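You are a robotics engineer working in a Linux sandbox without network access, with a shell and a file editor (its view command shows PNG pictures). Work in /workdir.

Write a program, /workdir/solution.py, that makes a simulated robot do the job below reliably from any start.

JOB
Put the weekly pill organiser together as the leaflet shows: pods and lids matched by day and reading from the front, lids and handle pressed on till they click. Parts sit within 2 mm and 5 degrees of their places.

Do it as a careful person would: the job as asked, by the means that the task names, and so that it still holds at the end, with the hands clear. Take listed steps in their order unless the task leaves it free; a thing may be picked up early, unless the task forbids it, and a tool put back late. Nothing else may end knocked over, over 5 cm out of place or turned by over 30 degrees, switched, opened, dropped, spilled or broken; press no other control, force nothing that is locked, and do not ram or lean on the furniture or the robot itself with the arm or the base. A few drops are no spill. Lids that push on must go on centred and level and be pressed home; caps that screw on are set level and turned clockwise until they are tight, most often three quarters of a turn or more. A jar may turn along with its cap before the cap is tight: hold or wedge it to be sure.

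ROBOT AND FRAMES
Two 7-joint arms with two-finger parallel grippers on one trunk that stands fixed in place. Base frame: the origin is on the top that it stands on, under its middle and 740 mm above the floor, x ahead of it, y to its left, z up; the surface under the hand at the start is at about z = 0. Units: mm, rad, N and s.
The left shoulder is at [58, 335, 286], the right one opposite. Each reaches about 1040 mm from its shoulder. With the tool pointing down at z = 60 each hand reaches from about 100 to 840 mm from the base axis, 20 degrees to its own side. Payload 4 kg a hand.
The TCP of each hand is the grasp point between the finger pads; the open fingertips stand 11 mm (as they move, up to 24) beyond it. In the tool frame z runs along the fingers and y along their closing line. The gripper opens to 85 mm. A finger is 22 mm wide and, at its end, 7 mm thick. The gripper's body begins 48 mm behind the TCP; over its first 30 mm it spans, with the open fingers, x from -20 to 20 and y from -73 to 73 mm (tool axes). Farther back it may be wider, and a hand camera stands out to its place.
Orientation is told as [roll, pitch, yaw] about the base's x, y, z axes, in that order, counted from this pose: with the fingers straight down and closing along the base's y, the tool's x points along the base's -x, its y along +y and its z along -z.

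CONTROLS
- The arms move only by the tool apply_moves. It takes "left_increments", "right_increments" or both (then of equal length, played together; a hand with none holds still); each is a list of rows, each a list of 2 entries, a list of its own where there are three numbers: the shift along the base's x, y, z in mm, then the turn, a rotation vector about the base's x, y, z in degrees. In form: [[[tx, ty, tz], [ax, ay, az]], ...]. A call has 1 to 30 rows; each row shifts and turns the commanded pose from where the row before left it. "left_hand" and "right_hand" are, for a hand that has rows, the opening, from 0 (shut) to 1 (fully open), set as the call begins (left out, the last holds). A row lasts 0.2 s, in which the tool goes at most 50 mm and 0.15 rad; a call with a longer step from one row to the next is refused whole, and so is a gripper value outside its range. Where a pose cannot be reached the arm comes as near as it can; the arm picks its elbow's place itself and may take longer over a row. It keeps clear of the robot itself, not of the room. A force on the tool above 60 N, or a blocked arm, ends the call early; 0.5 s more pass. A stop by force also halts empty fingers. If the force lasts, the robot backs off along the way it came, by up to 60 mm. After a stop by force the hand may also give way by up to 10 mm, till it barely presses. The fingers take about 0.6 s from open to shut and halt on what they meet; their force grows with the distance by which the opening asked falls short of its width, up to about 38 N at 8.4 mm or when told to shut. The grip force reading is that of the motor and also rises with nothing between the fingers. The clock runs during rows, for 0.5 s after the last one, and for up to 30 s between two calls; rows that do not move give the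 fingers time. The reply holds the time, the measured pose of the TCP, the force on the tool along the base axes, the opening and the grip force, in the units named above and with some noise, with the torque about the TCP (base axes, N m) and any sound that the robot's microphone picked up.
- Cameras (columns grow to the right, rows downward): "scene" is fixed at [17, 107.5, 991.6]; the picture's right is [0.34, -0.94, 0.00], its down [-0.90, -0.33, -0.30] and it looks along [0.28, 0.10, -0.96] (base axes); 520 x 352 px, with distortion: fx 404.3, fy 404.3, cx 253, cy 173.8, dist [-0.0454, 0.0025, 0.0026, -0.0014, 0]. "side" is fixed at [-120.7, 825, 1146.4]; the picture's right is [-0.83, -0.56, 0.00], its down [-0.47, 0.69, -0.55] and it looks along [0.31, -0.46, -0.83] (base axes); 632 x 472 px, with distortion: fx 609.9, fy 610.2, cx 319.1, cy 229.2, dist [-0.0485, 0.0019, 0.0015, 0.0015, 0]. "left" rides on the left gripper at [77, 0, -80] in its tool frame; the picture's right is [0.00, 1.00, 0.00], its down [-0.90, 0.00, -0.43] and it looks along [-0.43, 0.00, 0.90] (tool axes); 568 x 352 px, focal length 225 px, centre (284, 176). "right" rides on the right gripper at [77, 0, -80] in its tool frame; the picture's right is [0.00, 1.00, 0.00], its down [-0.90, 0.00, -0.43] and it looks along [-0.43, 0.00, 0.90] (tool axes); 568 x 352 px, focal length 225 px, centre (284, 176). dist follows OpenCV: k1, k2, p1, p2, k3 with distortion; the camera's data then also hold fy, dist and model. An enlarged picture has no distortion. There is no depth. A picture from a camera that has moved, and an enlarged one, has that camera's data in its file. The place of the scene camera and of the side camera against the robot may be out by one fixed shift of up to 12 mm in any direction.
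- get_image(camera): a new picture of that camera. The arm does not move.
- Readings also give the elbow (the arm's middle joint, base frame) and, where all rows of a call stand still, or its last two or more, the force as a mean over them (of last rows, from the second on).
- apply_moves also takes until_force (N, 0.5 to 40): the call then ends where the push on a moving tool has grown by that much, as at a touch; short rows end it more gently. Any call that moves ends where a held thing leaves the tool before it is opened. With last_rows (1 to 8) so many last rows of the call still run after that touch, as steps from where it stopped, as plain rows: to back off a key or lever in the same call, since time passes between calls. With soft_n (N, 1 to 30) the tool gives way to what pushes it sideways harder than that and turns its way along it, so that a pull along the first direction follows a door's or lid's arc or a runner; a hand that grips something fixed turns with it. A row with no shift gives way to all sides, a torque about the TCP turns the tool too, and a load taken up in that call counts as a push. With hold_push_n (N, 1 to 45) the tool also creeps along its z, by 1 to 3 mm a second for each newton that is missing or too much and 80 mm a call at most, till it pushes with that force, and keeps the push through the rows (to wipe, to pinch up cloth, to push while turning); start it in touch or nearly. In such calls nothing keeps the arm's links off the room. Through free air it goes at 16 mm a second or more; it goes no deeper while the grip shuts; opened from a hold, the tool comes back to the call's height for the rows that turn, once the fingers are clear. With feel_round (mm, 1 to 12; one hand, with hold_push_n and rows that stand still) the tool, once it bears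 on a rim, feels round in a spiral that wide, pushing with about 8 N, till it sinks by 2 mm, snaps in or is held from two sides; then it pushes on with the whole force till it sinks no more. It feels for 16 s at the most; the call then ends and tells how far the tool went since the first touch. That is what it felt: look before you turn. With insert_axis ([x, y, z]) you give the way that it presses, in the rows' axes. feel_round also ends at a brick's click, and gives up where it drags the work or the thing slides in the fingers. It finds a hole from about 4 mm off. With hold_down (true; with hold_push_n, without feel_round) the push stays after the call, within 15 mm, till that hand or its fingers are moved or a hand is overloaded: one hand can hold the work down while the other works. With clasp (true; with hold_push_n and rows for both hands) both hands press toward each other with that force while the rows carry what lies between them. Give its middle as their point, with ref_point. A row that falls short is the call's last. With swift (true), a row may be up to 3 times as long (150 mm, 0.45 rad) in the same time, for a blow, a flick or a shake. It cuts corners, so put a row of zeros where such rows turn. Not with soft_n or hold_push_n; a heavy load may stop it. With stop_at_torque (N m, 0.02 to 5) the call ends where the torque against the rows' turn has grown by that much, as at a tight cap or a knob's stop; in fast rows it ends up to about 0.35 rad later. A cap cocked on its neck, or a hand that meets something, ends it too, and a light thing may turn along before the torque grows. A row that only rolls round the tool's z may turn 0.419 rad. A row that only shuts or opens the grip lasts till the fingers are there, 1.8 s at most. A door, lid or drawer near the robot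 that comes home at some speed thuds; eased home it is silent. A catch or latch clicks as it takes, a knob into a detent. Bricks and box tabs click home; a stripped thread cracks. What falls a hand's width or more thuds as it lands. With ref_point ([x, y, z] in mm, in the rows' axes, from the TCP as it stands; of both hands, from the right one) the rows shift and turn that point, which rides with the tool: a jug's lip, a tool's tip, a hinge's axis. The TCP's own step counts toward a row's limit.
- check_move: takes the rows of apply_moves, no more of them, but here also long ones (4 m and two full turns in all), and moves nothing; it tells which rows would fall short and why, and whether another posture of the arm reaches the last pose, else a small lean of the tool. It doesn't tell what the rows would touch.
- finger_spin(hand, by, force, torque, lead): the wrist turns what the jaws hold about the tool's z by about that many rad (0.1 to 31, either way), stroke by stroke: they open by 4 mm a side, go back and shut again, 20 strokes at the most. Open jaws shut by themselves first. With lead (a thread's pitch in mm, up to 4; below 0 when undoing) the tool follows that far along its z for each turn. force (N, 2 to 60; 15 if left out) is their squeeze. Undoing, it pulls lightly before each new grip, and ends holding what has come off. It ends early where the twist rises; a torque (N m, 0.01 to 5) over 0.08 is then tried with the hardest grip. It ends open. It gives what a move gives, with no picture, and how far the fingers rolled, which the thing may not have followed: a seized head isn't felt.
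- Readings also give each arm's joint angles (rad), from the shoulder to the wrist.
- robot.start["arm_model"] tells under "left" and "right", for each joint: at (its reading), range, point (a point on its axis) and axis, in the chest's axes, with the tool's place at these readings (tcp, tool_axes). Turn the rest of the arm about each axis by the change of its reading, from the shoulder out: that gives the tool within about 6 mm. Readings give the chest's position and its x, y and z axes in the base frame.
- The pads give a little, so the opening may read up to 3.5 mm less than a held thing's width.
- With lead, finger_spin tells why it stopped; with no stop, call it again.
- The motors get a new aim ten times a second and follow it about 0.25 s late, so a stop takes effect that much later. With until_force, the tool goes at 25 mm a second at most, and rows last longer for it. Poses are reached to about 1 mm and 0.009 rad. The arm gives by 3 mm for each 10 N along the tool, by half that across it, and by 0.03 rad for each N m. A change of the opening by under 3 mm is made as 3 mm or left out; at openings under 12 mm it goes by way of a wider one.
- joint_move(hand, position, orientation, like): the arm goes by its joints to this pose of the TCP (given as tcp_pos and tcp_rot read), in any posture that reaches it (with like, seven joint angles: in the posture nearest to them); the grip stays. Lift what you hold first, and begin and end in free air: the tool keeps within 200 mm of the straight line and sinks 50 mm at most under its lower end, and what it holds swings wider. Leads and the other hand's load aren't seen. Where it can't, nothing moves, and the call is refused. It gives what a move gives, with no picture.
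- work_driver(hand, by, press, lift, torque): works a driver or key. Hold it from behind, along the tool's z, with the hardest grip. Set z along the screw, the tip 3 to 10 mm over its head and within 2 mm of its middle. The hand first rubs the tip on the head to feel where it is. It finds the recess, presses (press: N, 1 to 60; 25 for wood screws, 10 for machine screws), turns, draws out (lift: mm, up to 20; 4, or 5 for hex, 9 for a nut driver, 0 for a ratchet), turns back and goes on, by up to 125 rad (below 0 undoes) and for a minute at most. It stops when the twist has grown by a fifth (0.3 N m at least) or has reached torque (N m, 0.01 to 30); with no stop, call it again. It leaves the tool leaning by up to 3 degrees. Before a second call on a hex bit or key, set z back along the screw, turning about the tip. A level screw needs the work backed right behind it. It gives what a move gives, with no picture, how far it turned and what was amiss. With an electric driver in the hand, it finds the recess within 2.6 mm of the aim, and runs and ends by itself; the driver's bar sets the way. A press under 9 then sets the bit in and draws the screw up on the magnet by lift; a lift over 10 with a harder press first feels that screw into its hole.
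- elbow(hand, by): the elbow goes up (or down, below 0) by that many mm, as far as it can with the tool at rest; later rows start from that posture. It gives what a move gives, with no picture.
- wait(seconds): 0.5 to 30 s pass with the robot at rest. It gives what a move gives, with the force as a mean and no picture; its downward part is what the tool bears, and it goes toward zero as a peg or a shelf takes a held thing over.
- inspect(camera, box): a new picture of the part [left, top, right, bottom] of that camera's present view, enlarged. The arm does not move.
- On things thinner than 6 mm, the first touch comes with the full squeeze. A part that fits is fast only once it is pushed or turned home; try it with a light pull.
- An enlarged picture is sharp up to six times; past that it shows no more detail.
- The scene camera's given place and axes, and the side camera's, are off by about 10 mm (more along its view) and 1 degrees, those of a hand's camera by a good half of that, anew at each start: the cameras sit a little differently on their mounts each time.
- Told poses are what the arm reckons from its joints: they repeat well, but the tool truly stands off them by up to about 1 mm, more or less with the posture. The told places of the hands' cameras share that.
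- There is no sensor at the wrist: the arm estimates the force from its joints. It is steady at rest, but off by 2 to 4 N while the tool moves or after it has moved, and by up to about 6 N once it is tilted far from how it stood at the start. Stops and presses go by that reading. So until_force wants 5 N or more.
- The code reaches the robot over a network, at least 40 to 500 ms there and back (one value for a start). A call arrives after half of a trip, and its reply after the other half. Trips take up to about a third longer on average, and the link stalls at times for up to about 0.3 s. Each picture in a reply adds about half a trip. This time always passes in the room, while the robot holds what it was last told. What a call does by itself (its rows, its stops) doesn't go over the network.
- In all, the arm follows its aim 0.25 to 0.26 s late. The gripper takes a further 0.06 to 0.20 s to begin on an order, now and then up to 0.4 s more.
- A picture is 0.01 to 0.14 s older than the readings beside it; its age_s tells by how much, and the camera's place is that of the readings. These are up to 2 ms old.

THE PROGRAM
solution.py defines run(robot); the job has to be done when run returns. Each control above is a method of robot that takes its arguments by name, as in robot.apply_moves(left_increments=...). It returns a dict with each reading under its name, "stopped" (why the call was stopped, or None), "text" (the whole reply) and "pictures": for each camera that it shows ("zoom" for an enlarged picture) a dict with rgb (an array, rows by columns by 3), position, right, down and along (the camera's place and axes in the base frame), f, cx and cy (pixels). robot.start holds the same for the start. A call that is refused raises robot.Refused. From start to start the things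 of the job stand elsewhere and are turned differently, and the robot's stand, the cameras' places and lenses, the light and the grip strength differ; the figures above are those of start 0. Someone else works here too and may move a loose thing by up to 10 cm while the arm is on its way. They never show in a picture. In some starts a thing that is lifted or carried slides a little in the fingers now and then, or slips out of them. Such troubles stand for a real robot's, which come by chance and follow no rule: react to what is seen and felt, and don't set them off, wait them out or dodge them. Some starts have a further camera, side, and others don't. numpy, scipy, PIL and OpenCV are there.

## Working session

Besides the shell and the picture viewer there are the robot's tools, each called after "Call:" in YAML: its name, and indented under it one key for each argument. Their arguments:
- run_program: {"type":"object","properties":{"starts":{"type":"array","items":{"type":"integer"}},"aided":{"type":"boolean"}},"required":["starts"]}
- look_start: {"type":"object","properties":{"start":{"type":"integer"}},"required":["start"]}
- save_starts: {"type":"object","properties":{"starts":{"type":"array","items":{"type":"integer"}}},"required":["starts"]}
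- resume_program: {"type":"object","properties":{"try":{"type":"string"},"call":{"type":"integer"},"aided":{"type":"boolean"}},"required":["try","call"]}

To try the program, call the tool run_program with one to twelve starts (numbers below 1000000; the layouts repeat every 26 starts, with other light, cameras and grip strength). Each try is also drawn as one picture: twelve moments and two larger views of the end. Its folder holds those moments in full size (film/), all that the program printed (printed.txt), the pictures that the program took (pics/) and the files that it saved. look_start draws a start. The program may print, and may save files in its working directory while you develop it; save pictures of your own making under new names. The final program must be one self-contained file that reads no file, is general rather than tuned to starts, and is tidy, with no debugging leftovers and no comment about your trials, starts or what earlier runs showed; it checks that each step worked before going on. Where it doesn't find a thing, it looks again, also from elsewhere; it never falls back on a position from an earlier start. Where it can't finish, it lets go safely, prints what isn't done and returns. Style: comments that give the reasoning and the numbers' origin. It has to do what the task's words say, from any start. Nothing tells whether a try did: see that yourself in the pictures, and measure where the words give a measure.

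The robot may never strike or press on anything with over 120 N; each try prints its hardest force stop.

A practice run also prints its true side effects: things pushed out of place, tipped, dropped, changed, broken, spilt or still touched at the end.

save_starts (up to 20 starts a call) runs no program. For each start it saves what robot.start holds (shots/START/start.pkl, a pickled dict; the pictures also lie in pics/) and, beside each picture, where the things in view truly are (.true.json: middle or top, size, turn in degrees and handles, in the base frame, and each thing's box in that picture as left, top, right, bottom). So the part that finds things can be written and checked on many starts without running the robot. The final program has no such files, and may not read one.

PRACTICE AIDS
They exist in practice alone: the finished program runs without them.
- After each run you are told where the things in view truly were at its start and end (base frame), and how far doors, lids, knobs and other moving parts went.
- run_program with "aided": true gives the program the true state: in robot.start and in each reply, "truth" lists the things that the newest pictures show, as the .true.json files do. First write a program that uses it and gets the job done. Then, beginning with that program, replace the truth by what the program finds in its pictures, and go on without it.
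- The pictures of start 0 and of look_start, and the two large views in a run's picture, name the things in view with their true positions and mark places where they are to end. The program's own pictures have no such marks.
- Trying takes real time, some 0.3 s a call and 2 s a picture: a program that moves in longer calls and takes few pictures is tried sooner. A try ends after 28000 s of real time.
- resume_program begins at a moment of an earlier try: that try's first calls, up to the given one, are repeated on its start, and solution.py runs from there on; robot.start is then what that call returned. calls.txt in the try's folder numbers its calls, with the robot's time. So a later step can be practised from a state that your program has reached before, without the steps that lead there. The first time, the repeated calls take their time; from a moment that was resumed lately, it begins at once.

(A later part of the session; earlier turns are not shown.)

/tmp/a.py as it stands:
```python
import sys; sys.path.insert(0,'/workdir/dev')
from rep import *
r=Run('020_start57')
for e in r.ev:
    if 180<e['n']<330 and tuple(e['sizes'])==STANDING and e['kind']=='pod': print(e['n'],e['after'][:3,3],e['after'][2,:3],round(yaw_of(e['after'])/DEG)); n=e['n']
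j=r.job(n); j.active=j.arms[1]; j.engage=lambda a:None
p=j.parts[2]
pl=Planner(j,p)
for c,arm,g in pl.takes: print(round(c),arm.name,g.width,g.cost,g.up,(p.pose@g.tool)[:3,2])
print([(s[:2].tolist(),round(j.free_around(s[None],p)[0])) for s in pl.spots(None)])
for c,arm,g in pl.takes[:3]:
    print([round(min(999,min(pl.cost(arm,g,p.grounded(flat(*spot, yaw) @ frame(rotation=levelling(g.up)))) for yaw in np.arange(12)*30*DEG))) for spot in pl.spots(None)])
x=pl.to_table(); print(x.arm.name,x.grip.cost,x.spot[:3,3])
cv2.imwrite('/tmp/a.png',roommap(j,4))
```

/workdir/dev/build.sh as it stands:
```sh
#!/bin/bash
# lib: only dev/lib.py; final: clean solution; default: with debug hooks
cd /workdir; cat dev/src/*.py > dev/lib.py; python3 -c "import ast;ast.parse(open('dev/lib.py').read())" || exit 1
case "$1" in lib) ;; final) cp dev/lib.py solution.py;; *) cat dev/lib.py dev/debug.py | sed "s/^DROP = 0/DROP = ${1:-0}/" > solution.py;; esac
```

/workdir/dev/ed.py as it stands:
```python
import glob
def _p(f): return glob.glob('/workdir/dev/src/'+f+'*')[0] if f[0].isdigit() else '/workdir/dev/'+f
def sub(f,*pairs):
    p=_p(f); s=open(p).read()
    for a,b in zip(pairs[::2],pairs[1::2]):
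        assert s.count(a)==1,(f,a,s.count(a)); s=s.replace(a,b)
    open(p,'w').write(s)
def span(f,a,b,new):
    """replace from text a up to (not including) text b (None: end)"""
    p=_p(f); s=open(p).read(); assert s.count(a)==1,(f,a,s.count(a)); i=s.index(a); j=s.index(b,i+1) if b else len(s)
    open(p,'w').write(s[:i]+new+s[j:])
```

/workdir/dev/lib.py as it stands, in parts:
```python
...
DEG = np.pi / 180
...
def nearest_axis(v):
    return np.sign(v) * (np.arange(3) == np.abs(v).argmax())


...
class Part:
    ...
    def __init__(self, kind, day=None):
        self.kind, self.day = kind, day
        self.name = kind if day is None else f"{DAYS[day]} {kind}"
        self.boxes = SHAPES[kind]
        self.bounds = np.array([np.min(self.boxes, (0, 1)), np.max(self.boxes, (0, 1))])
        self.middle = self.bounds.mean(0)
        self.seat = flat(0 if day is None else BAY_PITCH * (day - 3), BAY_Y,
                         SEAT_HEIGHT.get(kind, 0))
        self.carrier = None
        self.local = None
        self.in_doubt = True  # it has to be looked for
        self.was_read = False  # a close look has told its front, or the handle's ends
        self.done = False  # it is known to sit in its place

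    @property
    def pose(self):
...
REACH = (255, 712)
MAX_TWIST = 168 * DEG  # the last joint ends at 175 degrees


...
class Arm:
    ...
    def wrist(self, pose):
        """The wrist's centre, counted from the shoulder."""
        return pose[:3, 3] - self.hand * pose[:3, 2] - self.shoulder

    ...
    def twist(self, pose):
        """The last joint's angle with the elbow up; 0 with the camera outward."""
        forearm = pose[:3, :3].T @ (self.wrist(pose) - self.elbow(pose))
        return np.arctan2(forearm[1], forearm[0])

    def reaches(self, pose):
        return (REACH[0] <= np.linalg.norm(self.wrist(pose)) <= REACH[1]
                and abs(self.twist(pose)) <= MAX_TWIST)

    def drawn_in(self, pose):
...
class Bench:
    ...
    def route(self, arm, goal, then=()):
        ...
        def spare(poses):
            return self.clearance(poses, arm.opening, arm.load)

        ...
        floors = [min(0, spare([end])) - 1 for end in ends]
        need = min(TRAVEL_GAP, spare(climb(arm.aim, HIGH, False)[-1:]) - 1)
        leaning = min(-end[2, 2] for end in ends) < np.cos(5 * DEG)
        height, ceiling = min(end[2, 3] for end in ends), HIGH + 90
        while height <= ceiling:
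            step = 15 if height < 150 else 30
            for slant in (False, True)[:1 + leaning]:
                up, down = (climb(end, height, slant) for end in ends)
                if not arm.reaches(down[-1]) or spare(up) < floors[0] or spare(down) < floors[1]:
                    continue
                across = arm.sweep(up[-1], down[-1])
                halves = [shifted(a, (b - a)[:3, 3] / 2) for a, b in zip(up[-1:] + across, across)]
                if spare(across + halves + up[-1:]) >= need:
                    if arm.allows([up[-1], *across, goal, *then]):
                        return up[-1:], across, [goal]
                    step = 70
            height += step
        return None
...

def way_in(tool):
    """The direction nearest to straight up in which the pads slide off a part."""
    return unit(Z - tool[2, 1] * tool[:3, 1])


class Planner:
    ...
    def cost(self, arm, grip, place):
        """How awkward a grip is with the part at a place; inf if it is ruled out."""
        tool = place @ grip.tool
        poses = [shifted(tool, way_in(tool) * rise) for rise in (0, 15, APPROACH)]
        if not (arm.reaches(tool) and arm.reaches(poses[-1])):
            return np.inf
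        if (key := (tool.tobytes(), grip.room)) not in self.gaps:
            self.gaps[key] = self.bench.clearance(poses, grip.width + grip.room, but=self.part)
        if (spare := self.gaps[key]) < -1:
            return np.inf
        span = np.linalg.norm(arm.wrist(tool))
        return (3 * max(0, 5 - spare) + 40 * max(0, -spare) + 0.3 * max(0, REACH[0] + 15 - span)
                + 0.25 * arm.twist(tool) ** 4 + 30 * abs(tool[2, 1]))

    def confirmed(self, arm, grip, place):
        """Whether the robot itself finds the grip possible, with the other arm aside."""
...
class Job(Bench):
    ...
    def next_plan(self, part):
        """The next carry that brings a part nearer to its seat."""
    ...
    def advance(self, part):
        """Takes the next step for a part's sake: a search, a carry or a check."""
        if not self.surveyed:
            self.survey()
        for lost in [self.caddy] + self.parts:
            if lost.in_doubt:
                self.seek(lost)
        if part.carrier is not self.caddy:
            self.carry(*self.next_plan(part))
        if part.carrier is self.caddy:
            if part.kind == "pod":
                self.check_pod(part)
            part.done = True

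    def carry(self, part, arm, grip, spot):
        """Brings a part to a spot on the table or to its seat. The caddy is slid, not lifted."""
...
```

```bash
cd /workdir/dev; cat > /tmp/e.py <<'E'
from ed import *
sub('50','''MAX_TWIST = 168 * DEG  # the last joint ends at 175 degrees
''','''LAST_JOINT_END = 175 * DEG
''','''    def reaches(self, pose):
        return (REACH[0] <= np.linalg.norm(self.wrist(pose)) <= REACH[1]
                and abs(self.twist(pose)) <= MAX_TWIST)
''','''    def reaches(self, pose, spare=7 * DEG):
        """Whether a pose is in reach, with some twist to spare for corrections."""
        return (REACH[0] <= np.linalg.norm(self.wrist(pose)) <= REACH[1]
                and abs(self.twist(pose)) <= LAST_JOINT_END - spare)
''')
sub('60','''                if not arm.reaches(down[-1]) or spare(up) < floors[0] or spare(down) < floors[1]:
''','''                if (not arm.reaches(down[-1], 2 * DEG)
                        or spare(up) < floors[0] or spare(down) < floors[1]):
''')
sub('20','''        self.done = False  # it is known to sit in its place
''','''        self.done = False  # it is known to sit in its place
        self.failures = Counter()  # of its carries, by arm and closing line
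''')
sub('65','''                + 0.25 * arm.twist(tool) ** 4 + 30 * abs(tool[2, 1]))
''','''                + 0.25 * arm.twist(tool) ** 4 + 30 * abs(tool[2, 1])
                + 60 * (self.part.failures[hold_of(arm, grip)] > 1))  # once may be chance
''','''def way_in(tool):''','''def hold_of(arm, grip):
    """What grips that differ only in their lean have in common."""
    return arm.name, *nearest_axis(grip.tool[:3, 1])


def way_in(tool):''')
sub('70','''            self.carry(*self.next_plan(part))
''','''            plan = self.next_plan(part)
            try:
                self.carry(*plan)
            except Trouble:
                plan.part.failures[hold_of(plan.arm, plan.grip)] += 1
                raise
''')
E
PYTHONPATH=. python3 /tmp/e.py; grep -n MAX_TWIST src/*.py debug.py; awk 'length>100' src/*.py; cat debug.py
```

```text
# ---- practice only
import pickle as _pk, traceback as _tb, time as _time
_run = run
_LOG = []
class _Rec:
    def __init__(s, r): s.r = r; s.start = r.start; s.Refused = r.Refused; s.n = 0
    def __getattr__(s, k):
        f = getattr(s.r, k)
        def g(**a):
            s.n += 1
            try: o = f(**a)
            except s.Refused as e:
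                print('REFUSED', s.n, k, e); _LOG.append((k, a, None)); raise
            q = dict(o); q['pictures'] = {c: {x: y for x, y in p.items() if x != 'rgb'} for c, p in (o.get('pictures') or {}).items()}
            _LOG.append((k, a, q))
            for l in o['text'].split('\n'):
                if (l.startswith('heard') and 'snap' not in l) or (k == 'apply_moves' and ('out of reach' in l or (l.startswith('stopped') and 'as was asked' not in l and 'it sank and' not in l))): print('  !', s.n, l[:200])
            return o
        return g
_EV = []
_fit = fit
_SC = [0]
def fit(*a, **k):
    _SC[0] = _fit(*a, **k); return _SC[0]
_track = Job.track
def _tr(self, part, views, sizes=STANDING, *a, **k):
    b = part.pose
    snap = [(t.kind, t.day, t.pose) for t in self.things()]
    ok = _track(self, part, views, sizes, *a, **k)
    d = inverse(b @ frame(part.middle)) @ part.pose @ frame(part.middle)
    _EV.append(dict(n=self.robot.n, kind=part.kind, day=part.day, sizes=sizes, ok=ok, score=_SC[0], before=b, after=part.pose, things=snap,
                    views=[(v.n, v.camera.error, v.camera.white, v.fingers) for v in views]))
    if not ok and sizes not in (SLID, TWISTED): print('   track', self.robot.n, part.name, False, round(_SC[0], 2))
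    return ok
Job.track = _tr
_ml = Job.measure_load
def _mld(self, arm, view):
    part = arm.load; b = part.pose; ok = _ml(self, arm, view)
    d = inverse(b @ frame(part.middle)) @ part.pose @ frame(part.middle)
    if not ok or abs(d[:3, 3]).max() > 1.2 or abs(rotvec_of(d)).max() > 2.5 * DEG: print('   track', self.robot.n, part.name, 'SLID', ok, 0, d[:3, 3].round(2), (rotvec_of(d) / DEG).round(2))
    return ok
Job.measure_load = _mld
_look = Arm.look
def _lk(self, *a, **k):
    v = _look(self, *a, **k); v.n = self.robot.n; return v
Arm.look = _lk
_ff = find_fallen
_FF = []
def find_fallen(part, centre, views, things):
    a, T = _ff(part, centre, views, things)
    name = 'red orange yellow green blue purple pink'.split()[part.day] + (' day pod' if part.kind == 'pod' else ' pod lid')
    tr = [t for _, _, o in _LOG[-12:] if o for t in (o.get('truth') or []) if isinstance(t, dict) and t.get('name') == name]
    _FF.append(dict(kind=part.kind, day=part.day, centre=centre, views=[v.n for v in views], things=[(t.kind, t.day, t.pose) for t in things], pose=T, score=a, truth=tr[-1:]))
    print('   fallen', views[-1].n, part.name, round(a, 2), apply(T, part.middle).round(0), 'up', T[2, :3].round(2), [(t['centre'], t['tilt']) for t in tr[-1:]])
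    return a, T
DROP = 0
_rng = np.random.default_rng()
_travel = Job.travel
_N = {}
def _tv(self, arm, goal):
    p = arm.load
    if p and _rng.random() < DROP * {'handle': .5, 'lid': 1, 'pod': .3, 'caddy': 0}[p.kind] and not _N.get(p.name):
        _N[p.name] = 1
        for _ in range(20):
            g = shifted(goal, np.r_[_rng.normal(size=2) * _rng.choice([4, 10, 20]), _rng.uniform(0, 30)]) @ frame(PADS, turn(Y * _rng.normal() * .6 * (p.kind != 'handle') + Z * _rng.normal() * .4)) @ frame(-PADS)
            if self.go_to_first(arm, [g]):
                arm.load = None; p.lose(); arm.set_opening(70); raise Trouble('DROPPED for practice')
    _travel(self, arm, goal)
Job.travel = _tv
_np = Job.next_plan
def _npl(self, part):
    p = _np(self, part); print(p.part.name, p.arm.name, p.grip.width, round(p.grip.cost), p.spot is not None and p.spot[:2, 3], p.arm.readings["t"]); return p
Job.next_plan = _npl
_G = [None]
_lu = Job.line_up
def _lup(self, arm):
    _G[0] = None; g = _lu(self, arm); _G[0] = g, arm.load, arm.snaps; return g
Job.line_up = _lup
def _rep(arm, what):
    g, p, s = _G[0]; print('   ' + what, p.name, round(arm.pose[2, 3] - g[2, 3], 2), arm.snaps - s, (arm.pose - g)[:2, 3].round(2))
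_lo = Arm.lower
def _low(self, goal):
    o = _lo(self, goal)
    if _G[0] and self.load is _G[0][1] and gap(goal, _G[0][0])[0] < 4: _rep(self, 'touch')
    return o
Arm.lower = _low
_pr = Arm.press
def _prs(self, f, **k):
    if DROP and self.load and f > 20 and not k and _rng.random() < (.6 if f > 30 else .15):
        self.snaps += 1; _N['pop'] = 1; print('FAKE POP'); return
    _pr(self, f, **k); _rep(self, 'felt' if k else 'pressed')
Arm.press = _prs
_rl = Job.release
def _rel(self, arm, c):
    _rl(self, arm, c); arm.snaps -= _N.pop('pop', 0)
Job.release = _rel
_sv = Job.survey
_X = {}
def _s(self):
    _sv(self)
    _X.update(taken=np.packbits(self.room.taken), poses=[(t.kind, t.day, t.pose) for t in self.things()], cams={a.name: (a.camera.error, a.camera.white, a.camera.table) for a in self.arms})
    print('survey', self.robot.n, self.arms[0].readings['t'], 'missing', [p.name for p in self.parts if p.local is None])
Job.survey = _s
def run(robot):
    r = _Rec(robot); t = _time.process_time()
    try: _run(r)
    except Exception: print(_tb.format_exc())
    import collections
    print('END', dict(collections.Counter(k for k, _, _ in _LOG)), 'cpu', round(_time.process_time() - t))
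    st = dict(robot.start); st['pictures'] = {c: {x: y for x, y in p.items() if x != 'rgb'} for c, p in st['pictures'].items()}
    _pk.dump(dict(start=st, log=_LOG, ev=_EV, ff=_FF, **_X), open('log.pkl', 'wb'))
    print('\n' * 2500)
```

```bash
cd /workdir/runs; for d in 023_start121 023_start108; do echo $d; for f in $(ls $d/pics/*.json); do echo -n "$(basename $f .json):$(tr -d ' \n' < $f | sed 's/.*position":\[\([^]]*\)\].*/\1/; s/\.[0-9]//g') "; done | cut -c1-2300; echo; done
```

```text
023_start121
000_left:368,115,398 000_right:384,-287,372 000_scene:62,-7,1055 000_side:247,1029,862 009_left:241,615,408 013_left:626,409,408 016_left:620,66,408 020_left:305,96,408 027_right:369,-482,409 031_right:626,-410,409 034_right:619,-66,409 038_right:305,-96,409 042_right:315,4,269 045_right:325,-31,220 051_right:275,-30,268 052_scene:62,-7,1055 060_left:314,7,269 065_left:324,-29,220 068_left:287,-41,269 069_scene:62,-7,1055 073_zoom:396,-103,249 074_zoom:396,-103,249 077_left:287,-41,154 081_left:323,-31,154 084_left:314,4,154 094_right:324,-30,154 097_right:314,5,153 102_right:278,-4,154 105_zoom:275,297,249 115_right:227,246,142 122_right:228,247,142 126_right:163,200,279 130_right:240,311,339 133_zoom:248,359,209 136_zoom:364,255,209 139_zoom:286,119,209 144_zoom:122,185,209 148_zoom:76,176,249 154_right:240,329,155 162_right:329,169,160 163_zoom:329,169,160 172_right:227,132,248 173_zoom:227,132,249 176_zoom:377,259,249 186_left:517,202,156 194_left:333,-19,161 195_zoom:334,-19,162 203_left:444,71,249 204_zoom:444,71,249 207_zoom:261,59,249 217_right:118,214,156 226_right:331,96,160 227_zoom:331,96,160 235_right:228,60,249 236_zoom:228,60,249 240_zoom:133,246,248 246_right:244,282,156 253_right:330,62,162 254_zoom:330,62,163 263_right:229,24,249 264_zoom:229,24,249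 267_zoom:192,355,250 273_right:315,391,157 281_right:331,24,159 282_zoom:331,25,159 290_right:230,-11,249 291_zoom:230,-10,249 295_zoom:223,194,250 301_right:313,287,155 309_right:334,-11,160 310_zoom:334,-11,160 321_right:225,-103,249 322_zoom:225,-103,249 325_zoom:345,173,248 331_right:453,268,157 338_right:334,-46,161 339_zoom:334,-46,161 348_right:232,-84,249 349_zoom:232,-83,249 352_zoom:283,-190,249 358_right:353,-193,145 365_right:329,150,174 366_zoom:329,149,174 376_zoom:402,-193,249 382_right:392,-142,146 389_right:330,114,175 390_zoom:330,114,175 400_zoom:241,-154,249 412_left:228,-256,146 419_left:335,-37,175 420_zoom:334,-37,175 431_zoom:315,-228,248 437_left:323,-278,146 444_left:335,-73,175 445_zoom:335,-73,175 454_zoom:513,-274,249 465_right:529,-338,131 472_right:338,-125,158 473_zoom:338,-125,158 484_zoom:408,-341,249 490_right:425,-239,146 497_right:334,-30,175 498_zoom:334,-30,175 509_zoom:179,-215,249 528_left:227,-257,132 536_zoom:305,-181,133 548_left:186,-201,147 555_left:33

023_start108
000_left:348,338,353 000_right:297,-29,408 000_scene:104,265,987 000_side:69,786,643 009_left:364,543,409 012_left:625,411,408 016_left:619,68,408 020_left:305,96,409 026_right:374,-357,409 029_right:626,-354,408 033_right:618,-68,408 037_right:304,-97,408 041_right:242,123,269 044_right:206,113,219 050_right:227,74,268 051_scene:104,265,987 060_left:238,125,269 064_left:247,89,219 067_left:211,79,269 068_scene:104,265,987 072_zoom:432,97,249 073_zoom:432,97,249 077_left:254,103,154 080_left:224,75,154 084_left:198,103,154 093_right:252,101,154 097_right:225,129,154 101_right:199,103,153 105_zoom:264,287,248 117_right:249,298,142 125_zoom:228,73,142 137_right:133,151,156 145_right:293,277,159 146_zoom:293,277,160 155_right:174,241,249 156_zoom:174,241,249 159_zoom:379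,320,248 169_left:496,441,157 177_left:287,243,161 178_zoom:287,243,161 188_left:385,149,249 189_zoom:385,149,249 192_zoom:335,239,249 201_right:294,401,155 208_right:279,208,159 209_zoom:279,208,159 218_right:374,115,249 219_zoom:374,115,248 222_zoom:361,318,248 232_left:308,510,140 240_left:241,4,144 241_zoom:241,4,144 244_left:241,4,150 245_zoom:241,4,150 253_left:149,113,248 254_zoom:149,113,248 259_zoom:286,329,249 265_left:446,336,155 273_left:238,-11,163 274_zoom:238,-11,163 283_left:356,23,250 284_zoom:356,23,250 287_zoom:450,262,250 294_left:309,262,156 300_left:308,263,156 303_left:313,312,279 306_left:402,408,339 309_zoom:527,402,209 312_zoom:457,262,208 316_zoom:324,537,209 319_zoom:229,375,208 322_zoom:215,378,249 328_left:350,328,156 336_left:231,-45,162 337_zoom:231,-45,162 345_left:135,44,248 346_zoom:135,44,248 350_zoom:232,203,249 356_left:369,204,155 363_left:224,-83,161 364_zoom:225,-83,161 373_left:128,8,249 374_zoom:129,8,249 377_zoom:302,-206,248 383_left:317,-269,146 391_left:267,148,175 392_zoom:267,148,174 403_zoom:477,-38,249 423_right:400,-23,148 430_zoom:343,92,147 442_right:420,15,145 449_right:282,225,172 450_zoom:282,225,172 460_zoom:241,-75,248 466_right:255,-26,146 473_right:273,188,175 474_zoom:273,188,175 485_zoom:384,-108,249 491_right:364,-54,145 498_right:267,152,177 499_zoom:267,152,177 509_zoom:544,-127,249 516_right:521,-93,162 523_right:257,98,191 524_zoom:257,98,192 535_zoom:453,-100,249 543_right:452,-201,146 550_right:257,81,173 551_zoom:257,81,173 561
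```

```bash
cd /workdir/runs; python3 -c "
import cv2,numpy as np
r=lambda p:cv2.imread(p)
cv2.imwrite('/tmp/a.png',np.vstack([np.hstack([r('023_start121/pics/115_right.png'),r('023_start121/pics/122_right.png')]),np.hstack([r('023_start108/pics/294_left.png'),r('023_start108/pics/300_left.png')])]))"
```

```text
(no output)
```

View /tmp/a.png

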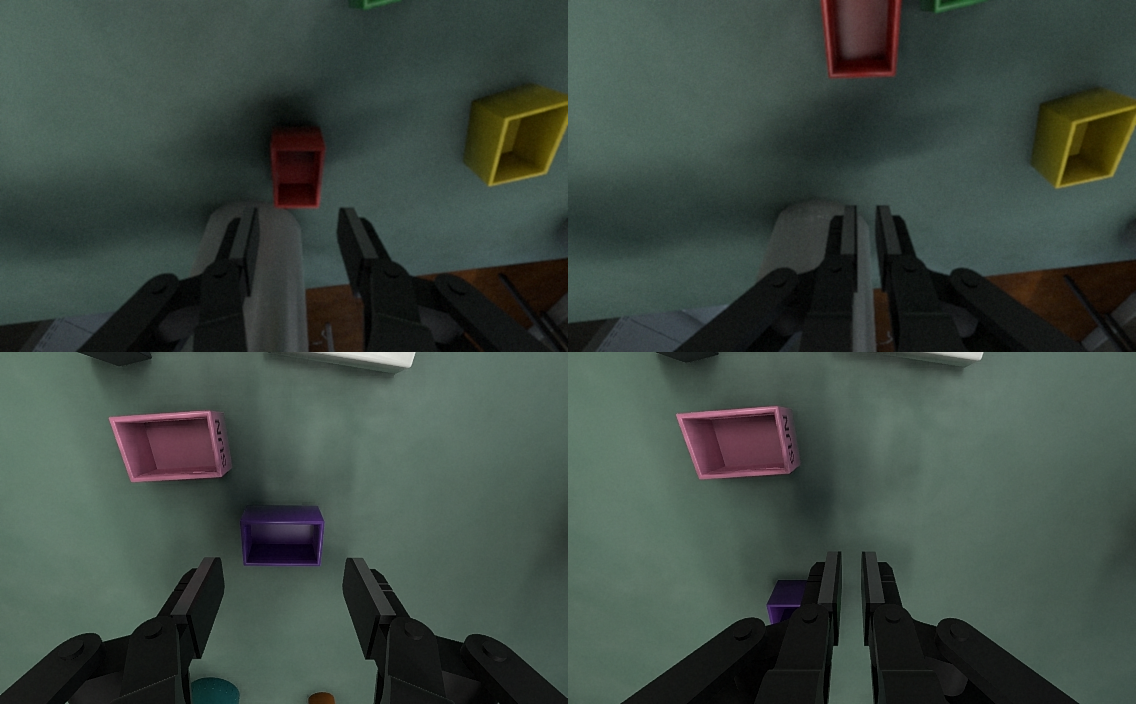

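```bash
cd /workdir/dev; ./build.sh final; cp -r src src_024; python3 /tmp/a.py | tail -1
```

```text
right 0 [120.  75.  16.]
```

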